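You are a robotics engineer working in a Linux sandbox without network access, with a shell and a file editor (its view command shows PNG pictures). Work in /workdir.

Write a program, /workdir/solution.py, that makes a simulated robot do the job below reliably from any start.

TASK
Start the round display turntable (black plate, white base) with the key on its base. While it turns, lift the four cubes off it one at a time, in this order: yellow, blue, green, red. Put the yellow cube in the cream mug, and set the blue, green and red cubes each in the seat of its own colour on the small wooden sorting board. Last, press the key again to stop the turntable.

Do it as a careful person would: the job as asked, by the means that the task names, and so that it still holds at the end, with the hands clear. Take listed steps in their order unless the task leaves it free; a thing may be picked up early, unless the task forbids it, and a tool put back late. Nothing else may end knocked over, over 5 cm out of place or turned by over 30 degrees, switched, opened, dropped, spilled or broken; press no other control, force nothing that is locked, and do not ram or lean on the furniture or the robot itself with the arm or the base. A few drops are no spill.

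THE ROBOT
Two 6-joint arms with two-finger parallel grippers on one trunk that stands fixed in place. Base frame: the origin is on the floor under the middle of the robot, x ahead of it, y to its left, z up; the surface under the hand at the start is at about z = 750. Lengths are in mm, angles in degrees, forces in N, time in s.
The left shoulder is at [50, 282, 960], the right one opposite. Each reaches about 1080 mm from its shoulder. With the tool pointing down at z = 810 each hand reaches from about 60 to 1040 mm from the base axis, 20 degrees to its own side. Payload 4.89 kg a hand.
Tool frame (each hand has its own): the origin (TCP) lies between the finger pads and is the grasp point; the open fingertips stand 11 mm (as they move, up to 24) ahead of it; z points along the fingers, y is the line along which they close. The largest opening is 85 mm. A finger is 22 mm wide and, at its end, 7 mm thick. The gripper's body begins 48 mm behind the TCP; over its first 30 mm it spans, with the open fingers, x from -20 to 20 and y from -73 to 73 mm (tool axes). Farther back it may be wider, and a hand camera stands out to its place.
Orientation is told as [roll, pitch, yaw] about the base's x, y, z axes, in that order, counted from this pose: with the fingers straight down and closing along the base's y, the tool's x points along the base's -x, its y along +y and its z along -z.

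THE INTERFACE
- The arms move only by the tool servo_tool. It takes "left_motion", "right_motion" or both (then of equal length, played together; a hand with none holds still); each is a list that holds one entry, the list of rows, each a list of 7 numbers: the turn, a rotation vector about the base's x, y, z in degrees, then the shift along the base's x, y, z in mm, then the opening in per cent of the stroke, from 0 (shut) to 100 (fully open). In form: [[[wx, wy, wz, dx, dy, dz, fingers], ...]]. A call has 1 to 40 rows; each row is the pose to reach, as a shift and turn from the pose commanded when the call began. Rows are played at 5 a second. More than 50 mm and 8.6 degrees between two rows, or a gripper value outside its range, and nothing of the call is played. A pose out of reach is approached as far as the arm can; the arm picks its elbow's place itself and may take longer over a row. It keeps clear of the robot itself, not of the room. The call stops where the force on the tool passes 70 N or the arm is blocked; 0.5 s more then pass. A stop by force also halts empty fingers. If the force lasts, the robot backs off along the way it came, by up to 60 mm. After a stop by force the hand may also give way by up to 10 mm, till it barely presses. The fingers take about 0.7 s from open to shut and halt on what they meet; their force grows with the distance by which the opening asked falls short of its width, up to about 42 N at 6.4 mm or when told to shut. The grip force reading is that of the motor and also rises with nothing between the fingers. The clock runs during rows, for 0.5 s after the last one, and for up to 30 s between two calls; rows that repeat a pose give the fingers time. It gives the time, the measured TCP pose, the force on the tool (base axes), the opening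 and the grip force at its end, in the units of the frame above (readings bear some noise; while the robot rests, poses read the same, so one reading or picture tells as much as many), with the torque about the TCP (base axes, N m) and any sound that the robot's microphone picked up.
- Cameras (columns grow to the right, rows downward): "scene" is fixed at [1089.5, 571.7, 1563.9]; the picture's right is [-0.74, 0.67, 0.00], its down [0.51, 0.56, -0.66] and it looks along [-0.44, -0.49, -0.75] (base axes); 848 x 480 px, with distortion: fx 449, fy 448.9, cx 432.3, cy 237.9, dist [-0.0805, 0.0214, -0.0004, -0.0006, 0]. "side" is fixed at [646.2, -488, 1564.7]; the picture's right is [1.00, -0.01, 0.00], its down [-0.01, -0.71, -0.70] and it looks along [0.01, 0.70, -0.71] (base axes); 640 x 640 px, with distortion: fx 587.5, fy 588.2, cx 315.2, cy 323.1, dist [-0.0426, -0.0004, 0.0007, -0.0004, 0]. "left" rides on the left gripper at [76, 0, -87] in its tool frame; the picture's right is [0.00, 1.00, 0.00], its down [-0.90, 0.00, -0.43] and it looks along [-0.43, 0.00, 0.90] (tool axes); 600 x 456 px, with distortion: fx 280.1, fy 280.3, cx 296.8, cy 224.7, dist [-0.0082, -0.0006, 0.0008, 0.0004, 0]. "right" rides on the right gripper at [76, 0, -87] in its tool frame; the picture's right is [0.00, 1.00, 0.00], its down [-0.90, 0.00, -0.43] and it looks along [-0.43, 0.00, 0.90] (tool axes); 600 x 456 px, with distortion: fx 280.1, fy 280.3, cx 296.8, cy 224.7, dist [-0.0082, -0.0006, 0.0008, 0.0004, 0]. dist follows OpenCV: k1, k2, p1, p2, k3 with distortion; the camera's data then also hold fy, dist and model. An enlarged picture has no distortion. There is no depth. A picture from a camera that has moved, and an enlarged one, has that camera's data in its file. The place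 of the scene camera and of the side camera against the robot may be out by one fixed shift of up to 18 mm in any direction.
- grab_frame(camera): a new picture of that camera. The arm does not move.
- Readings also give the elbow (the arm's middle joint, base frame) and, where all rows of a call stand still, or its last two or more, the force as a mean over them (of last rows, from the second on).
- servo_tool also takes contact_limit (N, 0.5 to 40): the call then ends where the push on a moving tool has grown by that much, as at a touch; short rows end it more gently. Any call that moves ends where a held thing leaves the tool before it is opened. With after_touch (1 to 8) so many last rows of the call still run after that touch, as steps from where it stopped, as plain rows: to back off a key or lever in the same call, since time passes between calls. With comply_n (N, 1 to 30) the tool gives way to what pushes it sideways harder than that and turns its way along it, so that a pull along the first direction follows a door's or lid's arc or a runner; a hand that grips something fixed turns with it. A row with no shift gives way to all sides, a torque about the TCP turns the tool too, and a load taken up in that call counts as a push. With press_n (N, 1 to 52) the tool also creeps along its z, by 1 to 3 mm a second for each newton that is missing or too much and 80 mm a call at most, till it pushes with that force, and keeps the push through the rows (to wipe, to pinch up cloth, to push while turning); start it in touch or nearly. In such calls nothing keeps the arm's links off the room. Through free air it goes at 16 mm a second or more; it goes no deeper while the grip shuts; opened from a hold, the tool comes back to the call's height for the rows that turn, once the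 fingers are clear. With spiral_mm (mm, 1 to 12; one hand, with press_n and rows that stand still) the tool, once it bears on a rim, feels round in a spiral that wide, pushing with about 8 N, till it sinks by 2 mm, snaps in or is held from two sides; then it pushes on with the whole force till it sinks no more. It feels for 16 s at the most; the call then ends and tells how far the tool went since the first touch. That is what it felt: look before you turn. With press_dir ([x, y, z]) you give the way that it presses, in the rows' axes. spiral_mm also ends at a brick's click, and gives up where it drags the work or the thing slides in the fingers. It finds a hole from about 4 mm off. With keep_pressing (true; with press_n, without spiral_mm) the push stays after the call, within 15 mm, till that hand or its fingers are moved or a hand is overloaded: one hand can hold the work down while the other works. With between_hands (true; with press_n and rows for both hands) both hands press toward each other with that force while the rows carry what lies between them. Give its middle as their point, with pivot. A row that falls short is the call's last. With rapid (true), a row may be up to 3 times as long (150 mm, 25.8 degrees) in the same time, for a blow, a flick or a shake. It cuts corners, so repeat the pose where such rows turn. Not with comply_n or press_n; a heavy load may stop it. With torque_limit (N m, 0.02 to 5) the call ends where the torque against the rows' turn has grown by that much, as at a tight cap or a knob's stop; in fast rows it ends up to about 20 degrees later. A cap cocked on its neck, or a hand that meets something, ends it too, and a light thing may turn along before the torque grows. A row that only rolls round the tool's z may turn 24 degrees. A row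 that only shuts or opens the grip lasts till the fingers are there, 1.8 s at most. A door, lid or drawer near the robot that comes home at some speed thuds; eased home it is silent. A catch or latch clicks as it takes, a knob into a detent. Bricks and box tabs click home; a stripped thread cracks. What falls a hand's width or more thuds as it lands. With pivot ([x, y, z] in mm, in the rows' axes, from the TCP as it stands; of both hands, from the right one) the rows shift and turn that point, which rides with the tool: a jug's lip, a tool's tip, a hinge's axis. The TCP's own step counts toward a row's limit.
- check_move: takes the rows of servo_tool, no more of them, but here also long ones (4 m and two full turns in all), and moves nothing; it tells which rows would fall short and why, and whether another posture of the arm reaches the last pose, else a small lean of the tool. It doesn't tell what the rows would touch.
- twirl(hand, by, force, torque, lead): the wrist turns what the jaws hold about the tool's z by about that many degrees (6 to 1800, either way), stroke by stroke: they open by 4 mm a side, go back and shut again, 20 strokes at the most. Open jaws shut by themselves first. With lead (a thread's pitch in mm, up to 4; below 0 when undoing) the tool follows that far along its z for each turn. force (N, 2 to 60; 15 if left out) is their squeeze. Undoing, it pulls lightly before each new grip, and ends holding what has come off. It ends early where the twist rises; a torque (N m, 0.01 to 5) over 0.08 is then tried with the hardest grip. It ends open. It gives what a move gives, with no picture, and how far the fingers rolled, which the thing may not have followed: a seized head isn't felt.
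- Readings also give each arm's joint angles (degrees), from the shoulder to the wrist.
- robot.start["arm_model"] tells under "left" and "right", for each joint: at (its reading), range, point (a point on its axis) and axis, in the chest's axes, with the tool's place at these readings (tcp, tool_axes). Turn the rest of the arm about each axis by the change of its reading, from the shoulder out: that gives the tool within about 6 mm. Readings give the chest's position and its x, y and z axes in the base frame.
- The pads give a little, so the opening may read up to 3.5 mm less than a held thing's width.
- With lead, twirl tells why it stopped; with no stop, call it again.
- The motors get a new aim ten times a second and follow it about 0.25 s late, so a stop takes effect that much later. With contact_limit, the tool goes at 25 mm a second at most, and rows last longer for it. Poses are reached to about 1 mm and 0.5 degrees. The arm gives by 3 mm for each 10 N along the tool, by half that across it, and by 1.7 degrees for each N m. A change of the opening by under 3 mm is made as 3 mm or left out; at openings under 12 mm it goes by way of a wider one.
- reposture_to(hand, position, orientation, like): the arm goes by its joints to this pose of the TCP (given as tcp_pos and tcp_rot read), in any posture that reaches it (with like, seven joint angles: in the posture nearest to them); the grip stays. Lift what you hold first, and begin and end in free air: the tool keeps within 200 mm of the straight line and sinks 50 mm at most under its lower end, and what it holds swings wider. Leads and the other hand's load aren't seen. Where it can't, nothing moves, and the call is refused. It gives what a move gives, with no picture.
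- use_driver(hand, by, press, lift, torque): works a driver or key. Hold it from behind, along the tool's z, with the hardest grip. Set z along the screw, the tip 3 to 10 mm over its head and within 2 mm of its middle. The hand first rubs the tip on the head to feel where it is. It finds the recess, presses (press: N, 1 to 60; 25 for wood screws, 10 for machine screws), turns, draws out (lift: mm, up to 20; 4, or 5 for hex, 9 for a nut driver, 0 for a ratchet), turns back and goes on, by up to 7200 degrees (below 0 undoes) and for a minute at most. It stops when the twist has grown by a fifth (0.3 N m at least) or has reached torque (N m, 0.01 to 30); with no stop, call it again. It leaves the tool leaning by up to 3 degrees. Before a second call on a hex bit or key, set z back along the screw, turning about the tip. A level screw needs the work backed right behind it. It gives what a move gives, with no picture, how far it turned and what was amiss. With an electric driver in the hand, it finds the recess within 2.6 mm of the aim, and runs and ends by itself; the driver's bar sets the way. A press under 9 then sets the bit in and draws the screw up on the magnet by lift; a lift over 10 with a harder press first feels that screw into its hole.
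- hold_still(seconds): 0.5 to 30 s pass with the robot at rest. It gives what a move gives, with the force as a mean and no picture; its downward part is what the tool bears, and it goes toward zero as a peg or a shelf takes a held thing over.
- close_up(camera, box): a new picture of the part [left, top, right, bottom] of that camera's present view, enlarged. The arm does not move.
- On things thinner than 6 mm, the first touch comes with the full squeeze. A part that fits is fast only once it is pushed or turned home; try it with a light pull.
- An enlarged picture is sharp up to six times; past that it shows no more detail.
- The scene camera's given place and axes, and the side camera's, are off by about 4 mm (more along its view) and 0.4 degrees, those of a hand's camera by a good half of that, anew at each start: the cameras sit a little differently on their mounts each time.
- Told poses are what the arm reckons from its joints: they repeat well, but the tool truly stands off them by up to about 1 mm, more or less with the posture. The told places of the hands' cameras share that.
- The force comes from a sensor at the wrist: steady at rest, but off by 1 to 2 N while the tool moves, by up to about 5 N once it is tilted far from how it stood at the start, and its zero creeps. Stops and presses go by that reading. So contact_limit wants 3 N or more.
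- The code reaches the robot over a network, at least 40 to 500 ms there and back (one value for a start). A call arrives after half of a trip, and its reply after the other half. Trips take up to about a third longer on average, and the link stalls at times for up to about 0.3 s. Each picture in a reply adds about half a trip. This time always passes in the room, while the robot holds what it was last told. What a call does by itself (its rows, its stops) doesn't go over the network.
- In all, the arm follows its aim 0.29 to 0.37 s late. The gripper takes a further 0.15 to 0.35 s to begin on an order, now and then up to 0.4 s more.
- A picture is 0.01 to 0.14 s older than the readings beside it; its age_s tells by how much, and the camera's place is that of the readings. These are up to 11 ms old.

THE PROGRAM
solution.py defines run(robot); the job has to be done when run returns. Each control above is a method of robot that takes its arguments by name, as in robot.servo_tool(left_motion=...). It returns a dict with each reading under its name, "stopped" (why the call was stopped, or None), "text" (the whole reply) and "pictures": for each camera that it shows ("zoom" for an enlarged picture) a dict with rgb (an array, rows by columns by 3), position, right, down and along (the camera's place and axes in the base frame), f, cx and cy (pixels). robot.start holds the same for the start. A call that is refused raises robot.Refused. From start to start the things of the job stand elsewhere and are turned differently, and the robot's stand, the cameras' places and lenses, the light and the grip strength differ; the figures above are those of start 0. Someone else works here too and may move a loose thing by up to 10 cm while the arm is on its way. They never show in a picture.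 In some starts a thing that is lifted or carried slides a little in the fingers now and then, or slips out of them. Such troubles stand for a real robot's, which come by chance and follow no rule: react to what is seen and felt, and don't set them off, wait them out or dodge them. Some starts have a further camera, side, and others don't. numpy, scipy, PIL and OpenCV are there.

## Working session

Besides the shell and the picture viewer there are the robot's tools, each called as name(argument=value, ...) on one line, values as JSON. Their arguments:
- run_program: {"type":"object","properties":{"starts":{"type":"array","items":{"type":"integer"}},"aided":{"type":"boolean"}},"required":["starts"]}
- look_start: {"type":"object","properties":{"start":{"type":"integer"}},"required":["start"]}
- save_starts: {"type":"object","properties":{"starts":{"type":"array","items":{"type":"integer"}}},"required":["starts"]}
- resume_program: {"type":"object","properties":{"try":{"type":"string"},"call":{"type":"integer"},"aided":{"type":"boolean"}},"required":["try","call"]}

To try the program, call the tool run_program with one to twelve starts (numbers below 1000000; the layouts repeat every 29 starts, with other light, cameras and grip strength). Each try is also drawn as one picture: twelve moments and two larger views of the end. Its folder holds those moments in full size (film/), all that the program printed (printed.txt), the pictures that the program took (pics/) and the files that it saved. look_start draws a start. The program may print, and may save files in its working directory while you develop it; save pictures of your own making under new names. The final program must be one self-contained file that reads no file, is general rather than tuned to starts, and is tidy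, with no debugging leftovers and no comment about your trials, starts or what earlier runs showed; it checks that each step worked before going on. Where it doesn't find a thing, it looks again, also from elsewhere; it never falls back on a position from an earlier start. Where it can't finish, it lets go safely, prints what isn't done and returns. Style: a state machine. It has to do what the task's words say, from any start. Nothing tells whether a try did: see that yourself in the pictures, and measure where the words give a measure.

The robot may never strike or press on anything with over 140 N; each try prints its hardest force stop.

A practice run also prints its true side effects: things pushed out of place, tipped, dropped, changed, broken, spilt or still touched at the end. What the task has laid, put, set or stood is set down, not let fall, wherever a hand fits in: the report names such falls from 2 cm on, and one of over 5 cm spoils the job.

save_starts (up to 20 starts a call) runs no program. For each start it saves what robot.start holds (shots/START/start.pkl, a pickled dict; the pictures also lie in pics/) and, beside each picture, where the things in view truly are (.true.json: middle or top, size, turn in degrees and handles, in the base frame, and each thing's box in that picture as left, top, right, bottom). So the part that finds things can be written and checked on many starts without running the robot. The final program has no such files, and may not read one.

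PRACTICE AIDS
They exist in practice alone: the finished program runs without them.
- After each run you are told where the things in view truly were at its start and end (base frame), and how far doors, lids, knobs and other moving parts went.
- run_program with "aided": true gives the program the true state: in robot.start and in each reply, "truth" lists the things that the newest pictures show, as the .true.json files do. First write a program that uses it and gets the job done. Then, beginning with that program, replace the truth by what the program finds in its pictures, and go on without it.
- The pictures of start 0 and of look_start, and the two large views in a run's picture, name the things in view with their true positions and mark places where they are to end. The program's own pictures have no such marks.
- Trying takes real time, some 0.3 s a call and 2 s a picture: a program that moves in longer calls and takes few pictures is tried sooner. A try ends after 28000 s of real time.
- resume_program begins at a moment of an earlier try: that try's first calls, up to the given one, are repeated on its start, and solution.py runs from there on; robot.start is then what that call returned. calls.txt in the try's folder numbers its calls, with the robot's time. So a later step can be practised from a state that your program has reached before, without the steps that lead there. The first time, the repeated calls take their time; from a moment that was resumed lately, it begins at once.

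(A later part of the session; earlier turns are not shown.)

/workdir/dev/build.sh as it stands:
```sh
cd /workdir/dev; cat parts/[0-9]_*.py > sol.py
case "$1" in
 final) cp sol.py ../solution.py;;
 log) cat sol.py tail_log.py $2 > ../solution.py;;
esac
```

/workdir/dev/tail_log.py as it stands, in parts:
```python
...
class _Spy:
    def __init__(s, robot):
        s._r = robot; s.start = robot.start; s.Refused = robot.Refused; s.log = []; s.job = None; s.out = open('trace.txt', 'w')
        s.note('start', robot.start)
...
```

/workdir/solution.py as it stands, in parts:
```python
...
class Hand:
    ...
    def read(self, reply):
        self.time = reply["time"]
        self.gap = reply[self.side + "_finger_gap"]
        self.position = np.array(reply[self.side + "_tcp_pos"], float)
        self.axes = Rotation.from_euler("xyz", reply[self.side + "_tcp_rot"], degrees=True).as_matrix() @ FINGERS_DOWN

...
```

```bash
cd /workdir/dev; cat parts/4_job.py
```

```text
# ---------------------------------------------------------------------------- the job

class State(Enum):
    SURVEY = auto()
    START = auto()
    PICK = auto()
    PLACE = auto()
    CHECK = auto()
    STOP = auto()
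    SEARCH = auto()
    GIVE_UP = auto()
    DONE = auto()


class Lost(Trouble):
    """A thing is not where it was last seen."""

    def __init__(self, name):
        super().__init__(f"the {name} is not where it was expected")
        self.name = name


Held = namedtuple("Held", "centre pitch")  # a cube in the tool frame
Grasp = namedtuple("Grasp", "centre yaw tilt angle")  # angle: the plate's turn since the cube was seen
Obstacle = namedtuple("Obstacle", "centre radius top")


def distance_to_way(point, start, end):
    way = at_height(end - start, 0)
    share = np.clip((point - start) @ way / max(way @ way, 1e-6), 0, 1)
    return apart(point, start + share * way)


def grasp_position(centre, axes):
    """Where the TCP stands to hold a cube by its upper half."""
    depth = GRASP_DEPTH - 8 * np.hypot(*axes[:2, 2])
    return centre + (CUBE / 2 - depth) * UP - FINGERTIP * axes[:, 2]


class Job:
    """The state machine. Each state does one step, checks it and names the next state."""

    def __init__(self, robot):
        self.robot = robot
        self.hands = [Hand(robot, side) for side in ("left", "right")]
        self.hand = None
        self.fixed_cameras = [name for name in ("scene", "side") if name in robot.start["pictures"]]
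        self.places = {}  # the last sighting of each thing
        self.to_do = list(ORDER)
        self.held = None
        self.cube_time = 0.0  # when the next cube was last seen
        self.turning = self.started = False
        self.mark = None  # time and bearing of the plate's mark
        self.mark_steps = []  # (seconds, degrees) between sightings of the mark
        self.lost = self.after_search = None

    def run(self):
        steps = {State.SURVEY: self.survey, State.START: self.start, State.PICK: self.pick,
                 State.PLACE: self.place, State.CHECK: self.check, State.STOP: self.stop,
                 State.SEARCH: self.search, State.GIVE_UP: self.give_up}
        visits = Counter()
        state = State.SURVEY
        while state is not State.DONE:
            visits[state, len(self.to_do)] += 1
            if visits[state, len(self.to_do)] > MOST_VISITS:
                print(f"{state.name} does not succeed.")
                state = State.GIVE_UP
            try:
                state = steps[state]()
            except (Trouble, self.robot.Refused) as trouble:
                print(f"{state.name}: {trouble}")
                state = self.recover(state, trouble)
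        self.report()

    def recover(self, state, trouble):
        """The state to go on with after a step has failed."""
        if self.held and self.hand.gap < HELD_GAP[0]:
            print(f"The {self.cube} has slipped out of the fingers.")
            self.places[self.cube] = Sighting(at_height(self.hand.position, RESTING_HEIGHTS[0]), 0.0, 0.0)
            self.held, self.lost, self.after_search = None, self.cube, State.PICK
            return State.SEARCH
        if isinstance(trouble, Lost):
            self.lost, self.after_search = trouble.name, state
            return State.SEARCH
        return state

    def report(self):
        undone = [] if self.started else ["starting the turntable"]
        undone += [f"placing the {colour} cube" for colour in self.to_do]
        undone += ["stopping the turntable"] if self.turning else []
        print("Not done: " + ", ".join(undone) + "." if undone else "The job is done.")

    # ---- what is known

    @property
    def colour(self):
        return self.to_do[0]

    @property
    def cube(self):
        return f"{self.colour} cube"

    @property
    def target(self):
        return f"{self.colour} seat" if self.colour in SEATED else "mug"

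    @property
    def plate(self):
        return self.places["turntable"].position

    @property
    def speed(self):
        """The plate's speed in degrees a second; long intervals count most."""
        seconds, degrees = np.array(self.mark_steps or [(1.0, 0.0)]).T
        return seconds @ degrees / (seconds @ seconds)

    def on_plate(self, centre):
        return centre[2] > PLATE_TOP + CUBE / 2 - 1 and apart(centre, self.plate) < PLATE_RADIUS

    def detect(self, name, view):
        """Sightings of the named thing in a view, best first, as far as they lie in the work place."""
        if name == "turntable":
            return find_turntable(view)
        if name == "mug":
            found = find_mug(view)
        else:
            colour, kind = name.split()
            found = find_seats(view, colour) if kind == "seat" else find_cubes(view, colour)
        if name.endswith("cube"):
            way = self.plate, self.places[self.target].position
            return [seen for seen in found if distance_to_way(seen.position, *way) < STRAY_CUBE]
        return [seen for seen in found if apart(seen.position, self.plate) < WORK_RADIUS]

    def sight(self, name, view):
        """Note where a view shows the named thing. Returns how far off it was expected."""
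        found = self.detect(name, view)
        if not found:
            raise Lost(name)
        before, self.places[name] = self.places[name], found[0]
        return apart(before.position, found[0].position)

    def obstacles(self):
        stacked = len(self.to_do) - bool(self.held)
        shapes = {"turntable": [(PLATE_RADIUS + 5, PLATE_TOP), (0.71 * CUBE, PLATE_TOP + CUBE * stacked)],
                  "key": [(25, KEY_TOP)], "mug": [(MUG_RADIUS + 10, MUG_RIM)]}
        for colour in SEATED:
            filled = [] if colour in self.to_do else [(0.6 * CUBE, SEAT_FLOOR + CUBE)]
            shapes[f"{colour} seat"] = [(SEAT_WIDTH, BOARD_TOP), *filled]
        return [Obstacle(self.places[name].position, *shape)
                for name in shapes if name in self.places for shape in shapes[name]]

    # ---- getting about

    def clear_height(self, start, end, axes):
        """The height at which the TCP takes the hand and its load over all between two points."""
        tops = [obstacle.top for obstacle in self.obstacles()
                if distance_to_way(obstacle.centre, start, end) < obstacle.radius + HAND_RADIUS]
        lowest = (HAND_CORNERS @ axes[2]).min()
        if self.held:
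            lowest = min(lowest, self.held.centre @ axes[2] - 0.7 * CUBE)
        return max([SEAT_FLOOR + CUBE, *tops]) + CLEARANCE - lowest

    def travel(self, position, axes):
        """Go up as far as is needed, across, and down to the pose."""
        start, frame = self.hand.aim
        clear = max(self.clear_height(start, position, tool) for tool in (frame, axes))
        corners = [(at_height(start, clear), frame)] if start[2] < clear else []
        corners += [(at_height(position, clear), axes)] if position[2] < clear else []
        self.hand.move(*corners, (position, axes))

    def park(self, hand):
        start, frame = hand.aim
        rest = np.array([*(hand.arm.base[:2] + PARKING * [1, np.sign(hand.arm.base[1])]), PARKING_HEIGHT])
        hand.move((at_height(start, max(start[2], SEARCH_HEIGHT)), frame), (rest, pointing(0)))

    def use(self, hand):
        """Make this the working hand and get the other out of its way."""
        if hand is not self.hand:
            self.park(next(other for other in self.hands if other is not hand))
            self.hand = hand

    def choose_hand(self, *points):
        """Work with the hand that has to lean least to stand over the points. Returns that lean."""
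        def lean(hand):
            tilts = [hand.arm.least_tilt(hand.arm.azimuth(point), lambda _: [point + 40 * UP, point + 130 * UP])
                     for point in points]
            return MOST_TILT if None in tilts else max(tilts)

        def effort(hand):
            return leans[hand] + 0.02 * apart(points[0], hand.arm.base) + 8 * (hand is not self.hand)

        leans = {hand: lean(hand) for hand in ([self.hand] if self.held else self.hands)}
        self.use(min(leans, key=effort))
        return leans[self.hand]

    def hover(self, point, distance, aim, yaw=None, tilt=0.0):
        """Bring the camera to where it sees point from that distance, aim degrees off the fingers."""
        def position(axes):
            ray = axes @ [-np.sin(np.radians(aim)), 0, np.cos(np.radians(aim))]
            tcp = point - distance * ray - axes @ CAMERA_PLACE
            short = max(self.clear_height(tcp, tcp, axes) - tcp[2], 0)
            return tcp + ray * short / min(ray[2], -0.5)

        arm = self.hand.arm
        for yaw in (arm.azimuth(point) if yaw is None else yaw, arm.azimuth(point)):
            lean = arm.least_tilt(yaw, lambda axes: [position(axes)], tilt)
            if lean is not None:
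                return self.travel(position(pointing(yaw, lean)), pointing(yaw, lean))
        raise Trouble("the place to look from is out of reach")

    def lower_held(self, centre, force, step):
        """Take the held cube's centre straight to a point, or until a touch. Returns whether it came."""
        touched = self.hand.feel(centre - self.hand.aim[1] @ self.held.centre, force, step)
        if self.hand.gap < HELD_GAP[0]:
            raise Trouble("the fingers are empty")
        return touched

    def held_height(self):
        return (self.hand.position + self.hand.axes @ self.held.centre)[2]

    def release(self, opening, rise):
        self.held = None
        self.hand.set_opening(opening)
        self.hand.rise(rise)

    # ---- finding things

    def survey(self):
        """Find the turntable, the mug and the seats in the pictures of the start."""
        pictures = self.robot.start["pictures"]
        if not self.places and self.hand is None:
            self.first_views = [View(pictures[name]) for name in self.fixed_cameras]
            self.first_views += [hand.view_of(pictures[hand.side]) for hand in self.hands if hand.side in pictures]
        for name in ("turntable", "mug", *(f"{colour} seat" for colour in SEATED)):
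            if name not in self.places:
                found = best_first([seen for view in self.first_views for seen in self.detect(name, view)], 0.75)
                if not found:
                    raise Lost(name)
                self.places[name] = found[0]
        return State.START

    def leads(self, name):
        """Places worth a look for a thing: its last place, then what other viewpoints suggest."""
        if name in self.places:
            yield self.places[name].position
        for camera in self.fixed_cameras:
            view = View(self.robot.grab_frame(camera=camera)["pictures"][camera])
            yield from (seen.position for seen in self.detect(name, view)[:1])
        for hand in [self.hand] if self.held else sorted(self.hands, key=lambda hand: hand is not self.hand):
            for inward, tilt in itertools.product((25, 55, -5), (0, 30)):
                self.use(hand)
                yaw = -np.sign(hand.arm.base[1]) * inward
                self.travel(at_height(hand.arm.base + SWEEP_RADIUS * heading(yaw), SWEEP_HEIGHT), pointing(yaw, tilt))
                yield from (seen.position for seen in self.detect(name, hand.look())[:1])

    def search(self):
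        """Look down on each lead from well above until the lost thing shows."""
        for lead in self.leads(self.lost):
            self.choose_hand(lead)
            if not self.held:
                self.hand.set_opening(OPEN)
            self.hover(lead, FAR_LOOK, 10, tilt=9)
            view, time = self.hand.timed_look()
            found = self.detect(self.lost, view)
            if found:
                self.places[self.lost] = found[0]
                if self.lost.endswith("cube"):
                    self.cube_time = time
                return self.after_search
        print(f"The {self.lost} is nowhere to be seen.")
        return State.GIVE_UP

    # ---- the turntable

    def note_mark(self, view, time):
        """Follow the plate's mark. Returns how far it lies off a steady turn, or None if untold."""
        angle = mark_angle(view, self.plate)
        if angle is None:
            return None
        before, self.mark = self.mark, (time, angle)
        if before is None:
            return None
        seconds = time - before[0]
        surprise = wrap(angle - before[1] - self.speed * seconds)
        if not self.mark_steps or abs(surprise) < 15 + seconds:
            self.mark_steps.append((seconds, self.speed * seconds + surprise))
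        return surprise

    def watch_plate(self):
        """Tell from the plate's mark whether it turns, and how fast."""
        self.hover(self.plate, NEAR_LOOK, 14, yaw=bearing(-self.hand.aim[1][:, 0]))
        self.mark, self.mark_steps = None, []
        for _ in range(5):
            view, time = self.hand.timed_look()
            self.sight("turntable", view)
            self.note_mark(view, time)
            if self.mark_steps:
                break
        self.turning = abs(self.speed) > 3

    def find_key_below(self):
        """Stand over the key, the fingers closing toward the plate's axis, and see it from there."""
        self.choose_hand(self.plate)
        self.hand.set_opening(OPEN)
        key = self.places.get("key")
        for attempt in range(5):
            if key:
                azimuth = self.hand.arm.azimuth(key.position)
                axes = pointing(azimuth + wrap(key.yaw + 90 - azimuth, 180))
                self.travel(at_height(key.position, max(self.clear_height(key.position, key.position, axes),
                                                        KEY_TOP + 110)), axes)
            else:
                self.hover(self.plate, NEAR_LOOK + 20 * attempt, 14, tilt=6 * attempt)
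            view = self.hand.look()
            self.sight("turntable", view)
            expected, key = key, next(iter(find_key(view, self.plate)), None)
            if key:
                self.places["key"] = key
                if expected and apart(expected.position, key.position) < 10 and abs(wrap(expected.yaw - key.yaw)) < 8:
                    return key
        raise Trouble("the key is not seen")

    def press_key(self):
        key, hand = self.find_key_below(), self.hand
        ready = key.position + 1.0 * heading(key.yaw) + (FINGERTIP + 11) * UP
        hand.set_opening(SHUT)
        hand.move((at_height(ready, hand.aim[0][2]), hand.aim[1]))
        height, axes = hand.aim[0][2], hand.aim[1]
        blocked = hand.feel(ready, 8, 5.0)
        if not blocked:
            depths = [*np.arange(1.5, 21.1, 1.5), 13, 1]
            hand.play([(ready - depth * UP, axes, SHUT) for depth in depths], contact_limit=6, after_touch=2)
        hand.move((at_height(ready, height), axes), step=25.0)
        hand.set_opening(OPEN)
        if blocked:
            raise Trouble("something was in the way above the key")

    def switch(self, on):
        """Press the key unless the plate already does as wanted, then see what it does."""
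        if self.turning is None:
            self.watch_plate()
        if self.turning != on:
            self.press_key()
            self.turning = None
            self.watch_plate()
        if self.turning != on:
            raise Trouble("the plate does not turn" if on else "the plate still turns")

    def start(self):
        self.switch(on=True)
        self.started = True
        return State.PICK

    def stop(self):
        self.switch(on=False)
        self.park(self.hand)
        return State.DONE

    # ---- picking

    def carried(self, cube, angle):
        """A cube's centre and yaw after the plate has turned on by angle."""
        if not self.on_plate(cube.position):
            return cube.position, cube.yaw
        return self.plate + turn(angle * UP) @ (cube.position - self.plate), cube.yaw + angle

    def plan_grasp(self, cube, tilt):
        """The roomiest grasp that the arm reaches; on the plate that includes when to shut."""
        arm, obstacles = self.hand.arm, self.obstacles()
        present = bearing(-self.hand.aim[1][:, 0])
        if self.on_plate(cube.position) and apart(cube.position, self.plate) < CUBE:
            obstacles = [obstacle for obstacle in obstacles if apart(obstacle.centre, self.plate) > 1]

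        def cost(grasp):
            parts = grasp.centre + HAND_PARTS @ turn(grasp.yaw * UP).T
            crowding = sum(max(obstacle.radius + 15 - apart(part, obstacle.centre), 0)
                           for part in parts for obstacle in obstacles if part[2] < obstacle.top + 1)
            return (crowding + 0.1 * abs(wrap(grasp.yaw - arm.azimuth(grasp.centre) + lead))
                    + 0.03 * abs(wrap(grasp.yaw - present)) + 0.02 * apart(grasp.centre, arm.base))

        angles = np.arange(0.0, 360.0, 5.0) if self.on_plate(cube.position) else [0.0]
        lead = 0.4 * self.speed * (len(angles) > 1)
        options = []
        for angle in angles:
            centre, yaw = self.carried(cube, angle)
            azimuth = arm.azimuth(centre)
            nearest = azimuth + wrap(yaw - azimuth, 90)
            options += [Grasp(centre, nearest + quarter, tilt, angle)
                        for quarter in (0, -np.copysign(90, nearest - azimuth))]
        for grasp in sorted(options, key=cost)[:4]:
            lean = arm.least_tilt(grasp.yaw, lambda axes: [grasp_position(grasp.centre, axes) + 60 * UP], tilt)
            if lean is not None:
                return grasp._replace(tilt=lean)
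        raise Trouble(f"the {self.cube} is out of reach")

    def pick(self):
        """Hover over the next cube, see it afresh, and lift it if it is where it was expected."""
        stacked = at_height(self.plate, PLATE_TOP + CUBE * (len(self.to_do) - 0.5))
        cube = self.places.setdefault(self.cube, Sighting(stacked, 0.0, 0.0))
        target = self.places[self.target].position
        tilt = self.choose_hand(cube.position, target)
        grasp = self.plan_grasp(cube, tilt)
        self.hand.set_opening(OPEN)
        point = at_height(self.plate, cube.position[2]) if self.on_plate(cube.position) else cube.position
        self.hover(point, CUBE_LOOK, 20, grasp.yaw, grasp.tilt)
        view, time = self.hand.timed_look()
        if self.on_plate(cube.position):
            self.sight("turntable", view)
            if abs(self.note_mark(view, time) or 0) > 45:
                self.turning = None
                return State.START
        self.sight(self.cube, view)
        cube, self.cube_time = self.places[self.cube], time
        seen = at_height(self.plate, cube.position[2]) if self.on_plate(cube.position) else cube.position
        if np.linalg.norm(seen - point) > 20:
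            return State.PICK
        self.take(cube, self.plan_grasp(cube, tilt))
        return State.PLACE

    def take(self, cube, grasp):
        """Come down on a cube, going along with the plate, shut the fingers and lift it."""
        hand = self.hand
        speed = self.speed if self.on_plate(cube.position) else 0.0

        def pose(seconds, angle, yaw):
            """The hand's pose so long after the order to shut, given the plate's angle then."""
            swept = speed * min(seconds, FOLLOW_TIME)
            axes = pointing(yaw + swept, grasp.tilt)
            height = np.interp(seconds, [-DIVE_TIME, 0, LIFT_TIME, LIFT_TIME + 0.6], [GRASP_DEPTH + 9, 0, 0, 30])
            return grasp_position(self.carried(cube, angle + swept)[0], axes) + height * UP, axes

        ready, axes = pose(-DIVE_TIME, grasp.angle, grasp.yaw)
        hand.opening = GRASP_OPENING
        self.travel(at_height(ready, self.clear_height(ready, ready, axes)), axes)
        if hand.feel(ready, 8, 5.0):
            raise Trouble(f"something was in the way above the {self.cube}")
        delay, angle = 0.2 + DIVE_TIME, 0.0
        while speed:
            # A cube on the plate's axis shows the same pose after each quarter turn.
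            period = (90 if apart(cube.position, self.plate) < 4 else 360) / abs(speed)
            begin = hand.next_motion_time() - self.cube_time
            delay = (grasp.angle / speed - begin - DIVE_TIME - 0.4) % period + DIVE_TIME + 0.4
            angle = speed * (begin + delay)
            if delay < 5.5:
                break
            hand.wait(delay - 5.0)
        waiting = int(round(delay / ROW_TIME))
        times = ROW_TIME * np.arange(1, waiting + 11) - delay
        rows = [(*pose(max(t, -DIVE_TIME), angle, grasp.yaw), SHUT if t > 0 else GRASP_OPENING) for t in times]
        stopped = hand.play(rows)
        if not stopped and HELD_GAP[0] < hand.gap < HELD_GAP[1]:
            position, axes = pose(0, angle, grasp.yaw)
            self.held = Held(axes.T @ (self.carried(cube, angle)[0] - position), grasp.tilt)
            return
        if hand.gap > HELD_GAP[0] and hand.opening == SHUT:
            hand.feel(hand.aim[0] - 32 * UP, 4, 3.0)
        self.release(GRASP_OPENING, 40)
        raise Trouble(stopped or f"the fingers did not shut squarely on the {self.cube}")

    # ---- placing

    def place(self):
        """Hover over the cube's target, see both afresh, and set the cube down there."""
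        if self.hand.gap < HELD_GAP[0]:
            raise Trouble("the fingers are empty")
        target = self.places[self.target]
        azimuth = self.hand.arm.azimuth(target.position)
        yaw = azimuth if self.target == "mug" else azimuth + wrap(target.yaw - azimuth, 90)
        self.hover(target.position, NEAR_LOOK, 13, yaw, self.held.pitch)
        view = self.hand.look()
        in_hand = find_held_cube(View(view.picture, *self.hand.mount()), self.colour, *self.held)
        if in_hand:
            swung = abs(in_hand[0].yaw - self.held.pitch) > 6
            self.held = Held(in_hand[0].position, in_hand[0].yaw if swung else self.held.pitch)
        if self.sight(self.target, view) > 25:
            return State.PLACE
        if self.target == "mug":
            self.put_in_mug(self.places["mug"].position)
        else:
            self.put_in_seat(self.places[self.target], yaw)
        return State.CHECK

    def bring_over(self, centre, yaw):
        """Bring the held cube's centre to a point, as level as the arm's reach allows."""
        tilt = self.hand.arm.least_tilt(yaw, lambda axes: [centre - axes @ self.held.centre], self.held.pitch)
        if tilt is None:
            raise Trouble(f"the {self.target} is out of reach")
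        axes = pointing(yaw, tilt)
        position = centre - axes @ self.held.centre
        start = self.hand.aim[0]
        self.hand.move((at_height(position, max(start[2] - 30, position[2])), axes), (position, axes), step=20.0)

    def put_in_mug(self, mug):
        """Reach into the mug until the fingers' flanks meet its rim, ease off and let go."""
        yaw = self.hand.arm.azimuth(mug)
        # Leaning fingers need more room on the near side of the mouth.
        mouth = mug + heading(yaw) * np.clip(0.5 * self.held.pitch, 0, 9)
        self.bring_over(mouth + CUBE * UP, yaw)
        touched = self.lower_held(at_height(mouth, MUG_FLOOR + CUBE), 4, 3.0)
        if not touched or self.held_height() > MUG_RIM - CUBE / 2 + 3:
            raise Trouble("the cube has met the mug's rim" if touched else "no mug was felt")
        self.hand.rise(6)
        self.release(MUG_OPENING, 65)

    def put_in_seat(self, seat, yaw):
        """Lower the cube into its seat and let go once it stands on the floor."""
        seated = seat.position + CUBE / 2 * UP
        self.bring_over(seated + 17 * UP, yaw + wrap(seat.yaw - yaw, 90))
        touched = self.lower_held(seated - 6 * UP, 4, 2.0)
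        if not touched or self.held_height() > seated[2] + 4.5:
            raise Trouble("the cube has met the seat's edge" if touched else "no seat was felt")
        self.release(SEAT_OPENING, 35)

    def check(self):
        """See that the cube lies in its target; if it does not, it is sought and taken again."""
        target = self.places[self.target]
        self.places[self.cube] = Sighting(at_height(target.position, RESTING_HEIGHTS[0]), target.yaw, 0.0)
        for farther in (0, 70):
            if self.target == "mug":
                self.hover(target.position, FAR_LOOK - 60 + 2 * farther, 3)
                view = self.hand.look()
                self.sight("mug", view)
                done = shows_in_mug(view, self.places["mug"].position, self.colour)
            else:
                self.hover(target.position, CUBE_LOOK + farther, 22, bearing(-self.hand.aim[1][:, 0]))
                done = sits_in_seat(self.hand.look(), self.colour, target)
            if done:
                print(f"The {self.cube} is in the {self.target}.")
                self.to_do.pop(0)
                return State.PICK if self.to_do else State.STOP
        print(f"The {self.cube} is not seen in the {self.target}.")
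        self.lost, self.after_search = self.cube, State.PICK
        return State.SEARCH

    # ---- giving up

    def put_back(self):
        """Set the held cube down on the middle of the plate, or on what stands there."""
        self.hover(self.plate, NEAR_LOOK, 13, tilt=self.held.pitch)
        self.sight("turntable", self.hand.look())
        axes = self.hand.aim[1]
        position = self.plate - axes @ self.held.centre
        self.travel(at_height(position, self.clear_height(position, position, axes)), axes)

    def set_down(self):
        self.hand.feel(at_height(self.hand.aim[0], TABLE + FINGERTIP), 4, 3.0)
        self.release(GRASP_OPENING, 50)

    def give_up(self):
        """Leave things safe: nothing in the hand, the plate at rest and the hand clear."""
        steps = [self.put_back, self.set_down] if self.held else []
        steps += [lambda: self.switch(on=False)] if self.turning is not False else []
        steps += [lambda: self.park(self.hand)] if self.hand else []
        for step in steps:
            try:
                step()
            except (Trouble, self.robot.Refused) as trouble:
                print(f"GIVE_UP: {trouble}")
        return State.DONE


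def run(robot):
    Job(robot).run()
```

```bash
cd /workdir/dev; sh build.sh log; python -c "
import ast;ast.parse(open('/workdir/solution.py').read());print('ok')"; cat runs.py truth.py mont.py data.py | head -150
```

```text
ok
import pickle,glob,cv2,numpy as np,os
def load_run(d):
    """list of (tag, camera name, picture dict, last readings, truth)"""
    log=pickle.load(open(d+'/log.pkl','rb')); files=sorted(glob.glob(d+'/pics/*.png'))
    out=[];last=None;used=set()
    for e in log:
        if 'left_tcp_pos' in e['reply']: last=e['reply']
        for c,p in e['pics'].items():
            f=next(f for f in files if f not in used and f.endswith('_'+c+'.png')); used.add(f)
            out.append(dict(tag=e['tag'],cam=c,pic=p,file=f,last=last,truth=e['reply'].get('truth')))
    return out
def rgb(e):
    e['pic']['rgb']=cv2.imread(e['file'])[:,:,::-1].copy(); return e['pic']
import json,glob,pickle,numpy as np
def load(i):
    s=pickle.load(open(f'/workdir/shots/{i}/start.pkl','rb'))
    T=[]
    for f in sorted(glob.glob(f'/workdir/shots/{i}/pics/*.true.json')):
        for t in json.load(open(f))['things']:
            key=(t['name'],tuple(t.get('centre',t.get('top'))))
            if key not in [k for k,_ in T]: T.append((key,t))
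    return s,[t for _,t in T]
if __name__=='__main__':
  import os
  for i in sorted(map(int,os.listdir('/workdir/shots'))):
    s,T=load(i)
    print('==',i,list(s['pictures']),s['left_tcp_pos'],s['right_tcp_pos'],s['pictures']['scene']['position'],s['pictures']['scene']['f'],s['pictures']['left']['f'],s['chest position'])
    print('   ','; '.join(f"{t['name'][:10]} {[int(v) for v in t.get('centre',t.get('top'))]} {t.get('yaw','')} {t.get('size') if t['name'] in('cocoa mug','sorting board') else ''}" for t in sorted(T,key=lambda t:(t['name'],t.get('centre',[0,0,0])[2]))))
import sys, cv2, numpy as np
def mont(files, out, cols, scale=1.0, labels=None):
    ims=[cv2.imread(f) if isinstance(f,str) else f for f in files]
    ims=[cv2.resize(i,None,fx=scale,fy=scale,interpolation=cv2.INTER_AREA if scale<1 else cv2.INTER_CUBIC) for i in ims]
    h=max(i.shape[0] for i in ims); w=max(i.shape[1] for i in ims)
    rows=(len(ims)+cols-1)//cols
    M=np.zeros((rows*h,cols*w,3),np.uint8)
    for k,i in enumerate(ims):
        r,c=divmod(k,cols); M[r*h:r*h+i.shape[0],c*w:c*w+i.shape[1]]=i
        if labels: cv2.putText(M,str(labels[k]),(c*w+5,r*h+22),0,0.7,(0,255,255),2)
    cv2.imwrite(out,M)
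"""All saved pictures with truth: yields dict(tag, cam, pic, last, T, src)"""
import glob,numpy as np,pickle,os
from truth import load; from runs import load_run,rgb
def mugxy(T):
    for t in T:
        if t['name']=='cocoa mug': return np.array(t['top'][:2])
    for m in T:
        if m['name']=='mug': a=np.radians(m['yaw']); return np.array([m['centre'][0]-19*np.cos(a),m['centre'][1]-19*np.sin(a)])
def shots():
    for i in sorted(map(int,os.listdir('/workdir/shots'))):
        s,T=load(i)
        for c,p in s['pictures'].items(): yield dict(tag='start',cam=c,pic=p,last=s,T=T,src=i,now=T)
def runs(pat='/workdir/runs/00[45]_start*'):
    for d in sorted(glob.glob(pat)):
        i=int(d.split('start')[1]); s,T=load(i%29)
        for e in load_run(d):
            if e['tag']=='start' or e['cam']=='zoom': continue
            rgb(e); yield dict(tag=e['tag'],cam=e['cam'],pic=e['pic'],last=e['last'],T=T+(e['truth'] or []),src=i,now=e['truth'],file=e['file'])
import sol
from scipy.spatial.transform import Rotation as Rot
def tool(last,h): return np.array(last[h+'_tcp_pos']),Rot.from_euler('xyz',last[h+'_tcp_rot'],degrees=True).as_matrix()@sol.FINGERS_DOWN
def calibrated(pat='/workdir/runs/00[45]_start*',verbose=False):
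    """run pictures with calibrated views"""
    import itertools
    for src,es in itertools.groupby(runs(pat),key=lambda e:e['file'].split('/')[3]):
        es=list(es); M={}
        for e in es:
            h=e['cam']
            if h in('left','right') and e['last'][h+'_finger_gap']>84:
                m=sol.find_camera_mount(e['pic'],e['last'][h+'_finger_gap'])
                if verbose: print(src,e['tag'],h,(m[0]-sol.CAMERA_PLACE).round(2),sol.turn_between(sol.CAMERA_AXES,m[1]).round(2),round(m[2],2))
                if h not in M or m[2]>M[h][2]: M[h]=m
        for e in es:
            h=e['cam']
            if h not in M: continue
            p,R=tool(e['last'],h); e['mount']=M[h]; e['tool']=p,R
            e['view']=sol.View(e['pic'],p+R@M[h][0],R@M[h][1]); yield e
```

run_program(starts=[0])

```text
start 0: the program crashed; ended at 8 s after 1 calls; force stops 0; side effects: none; picture: runs/006_start0/film.png
truly, at the start (base frame, mm): turntable key middle [767.0, 196.0, 772.0], slid to -0.0 (shut 0.0, open 2.0); cube middle [835.0, 128.0, 892.0], turned -135.0 degrees; cocoa mug top [992.0, 248.0, 757.0], turned -145.0 degrees; cube middle [835.0, 128.0, 862.0], turned -135.0 degrees; blue seat of the sorting board top [612.0, -52.0, 756.0], turned -135.0 degrees; cube middle [835.0, 128.0, 832.0], turned -135.0 degrees; green seat of the sorting board top [651.0, -13.0, 756.0], turned -135.0 degrees; cube middle [835.0, 128.0, 802.0], turned -135.0 degrees; red seat of the sorting board top [690.0, 26.0, 756.0], turned -135.0 degrees; sorting board middle [651.0, -13.0, 758.0], turned -135.0 degrees
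truly, at the end (base frame, mm): turntable key middle [767.0, 196.0, 772.0], slid to -0.0 (shut 0.0, open 2.0); cube middle [835.0, 128.0, 892.0], turned -135.0 degrees; cocoa mug top [992.0, 248.0, 757.0], turned -145.0 degrees; cube middle [835.0, 128.0, 862.0], turned -135.0 degrees; blue seat of the sorting board top [612.0, -52.0, 756.0], turned -135.0 degrees; cube middle [835.0, 128.0, 832.0], turned -135.0 degrees; green seat of the sorting board top [651.0, -13.0, 756.0], turned -135.0 degrees; cube middle [835.0, 128.0, 802.0], turned -135.0 degrees; red seat of the sorting board top [690.0, 26.0, 756.0], turned -135.0 degrees
truly, parts that move: turntable key slides from 0 (shut) to 2 (open) mm: -0 at the start, -0 to -0 on the way, -0 at the end
Traceback (most recent call last):
  File "solution.py", line 1277, in run
    try: spy.job.run()
         ~~~~~~~~~~~^^
  File "solution.py", line 752, in run
    state = steps[state]()
  File "solution.py", line 1033, in start
    self.switch(on=True)
    ~~~~~~~~~~~^^^^^^^^^
  File "solution.py", line 1026, in switch
    self.press_key()
    ~~~~~~~~~~~~~~^^
  File "solution.py", line 1007, in press_key
    key, hand = self.find_key_below(), self.hand
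                ~~~~~~~~~~~~~~~~~~~^^
  File "solution.py", line 986, in find_key_below
    self.choose_hand(self.plate)
    ~~~~~~~~~~~~~~~~^^^^^^^^^^^^
  File "solution.py", line 876, in choose_hand
    self.use(min(leans, key=effort))
    ~~~~~~~~^^^^^^^^^^^^^^^^^^^^^^^^
  File "solution.py", line 862, in use
    self.park(next(other for other in self.hands if other is not hand))
    ~~~~~~~~~^^^^^^^^^^^^^^^^^^^^^^^^^^^^^^^^^^^^^^^^^^^^^^^^^^^^^^^^^^
  File "solution.py", line 857, in park
    hand.move((at_height(start, max(start[2], SEARCH_HEIGHT)), frame), (rest, pointing(0)))
    ~~~~~~~~~^^^^^^^^^^^^^^^^^^^^^^^^^^^^^^^^^^^^^^^^^^^^^^^^^^^^^^^^^^^^^^^^^^^^^^^^^^^^^^
  File "solution.py", line 634, in move
    stopped = self.play(rows + rows[-1:])
  File "solution.py", line 609, in play
    reply = self.robot.servo_tool(**{self.side + "_motion": [motion]}, **options)
  File "solution.py", line 1273, in call
    o = getattr(s._r, name)(**k); s.note(name, o); return o
                                  ~~~~~~^^^^^^^^^
  File "solution.py", line 1268, in note
    if getattr(s, 'was', {}).get(k) != v: print('        >', k, v, file=s.out)
       ^^^^^^^^^^^^^^^^^^^^^^^^^
AttributeError: 'function' object has no attribute 'get'
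```

```bash
cd /workdir/dev; sed -i "s/s.log = \[\]; s.job = None;/s.log = []; s.was = {}; s.job = None;/; s/getattr(s, 'was', {}).get(k)/s.was.get(k)/" tail_log.py; sh build.sh log
```

```text
(no output)
```

run_program(starts=[0])

```text
start 0: the program ran to its end; ended at 205 s after 99 calls; force stops 0; side effects: none; picture: runs/007_start0/film.png
truly, at the start (base frame, mm): turntable key middle [767.0, 196.0, 772.0], slid to -0.0 (shut 0.0, open 2.0); cube middle [835.0, 128.0, 892.0], turned -135.0 degrees; cocoa mug top [992.0, 248.0, 757.0], turned -145.0 degrees; cube middle [835.0, 128.0, 862.0], turned -135.0 degrees; blue seat of the sorting board top [612.0, -52.0, 756.0], turned -135.0 degrees; cube middle [835.0, 128.0, 832.0], turned -135.0 degrees; green seat of the sorting board top [651.0, -13.0, 756.0], turned -135.0 degrees; cube middle [835.0, 128.0, 802.0], turned -135.0 degrees; red seat of the sorting board top [690.0, 26.0, 756.0], turned -135.0 degrees; sorting board middle [651.0, -13.0, 758.0], turned -135.0 degrees
truly, at the end (base frame, mm): turntable key middle [767.0, 196.0, 772.0], slid to -0.0 (shut 0.0, open 2.0); cube middle [999.0, 246.0, 772.0], turned 169.0 degrees; cube middle [612.0, -52.0, 771.0], turned -45.0 degrees; blue seat of the sorting board top [612.0, -52.0, 756.0], turned -135.0 degrees; cube middle [651.0, -13.0, 771.0], turned -45.0 degrees; green seat of the sorting board top [651.0, -13.0, 756.0], turned -135.0 degrees; cube middle [690.0, 26.0, 771.0], turned -45.0 degrees; red seat of the sorting board top [690.0, 26.0, 756.0], turned -135.0 degrees
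truly, parts that move: turntable key slides from 0 (shut) to 2 (open) mm: -0 at the start, -0 to -0 on the way, -0 at the end; turntable plate turns from 0 (shut) to 360 (open) degrees: -0 at the start, -0 to 3763.9 on the way, 3763.9 at the end; read key slides from 0 (shut) to 2 (open) mm: -0 at the start, -0 to -0 on the way, -0 at the end
The yellow cube is in the mug.
The blue cube is in the blue seat.
The green cube is in the green seat.
The red cube is in the red seat.
The job is done.
```

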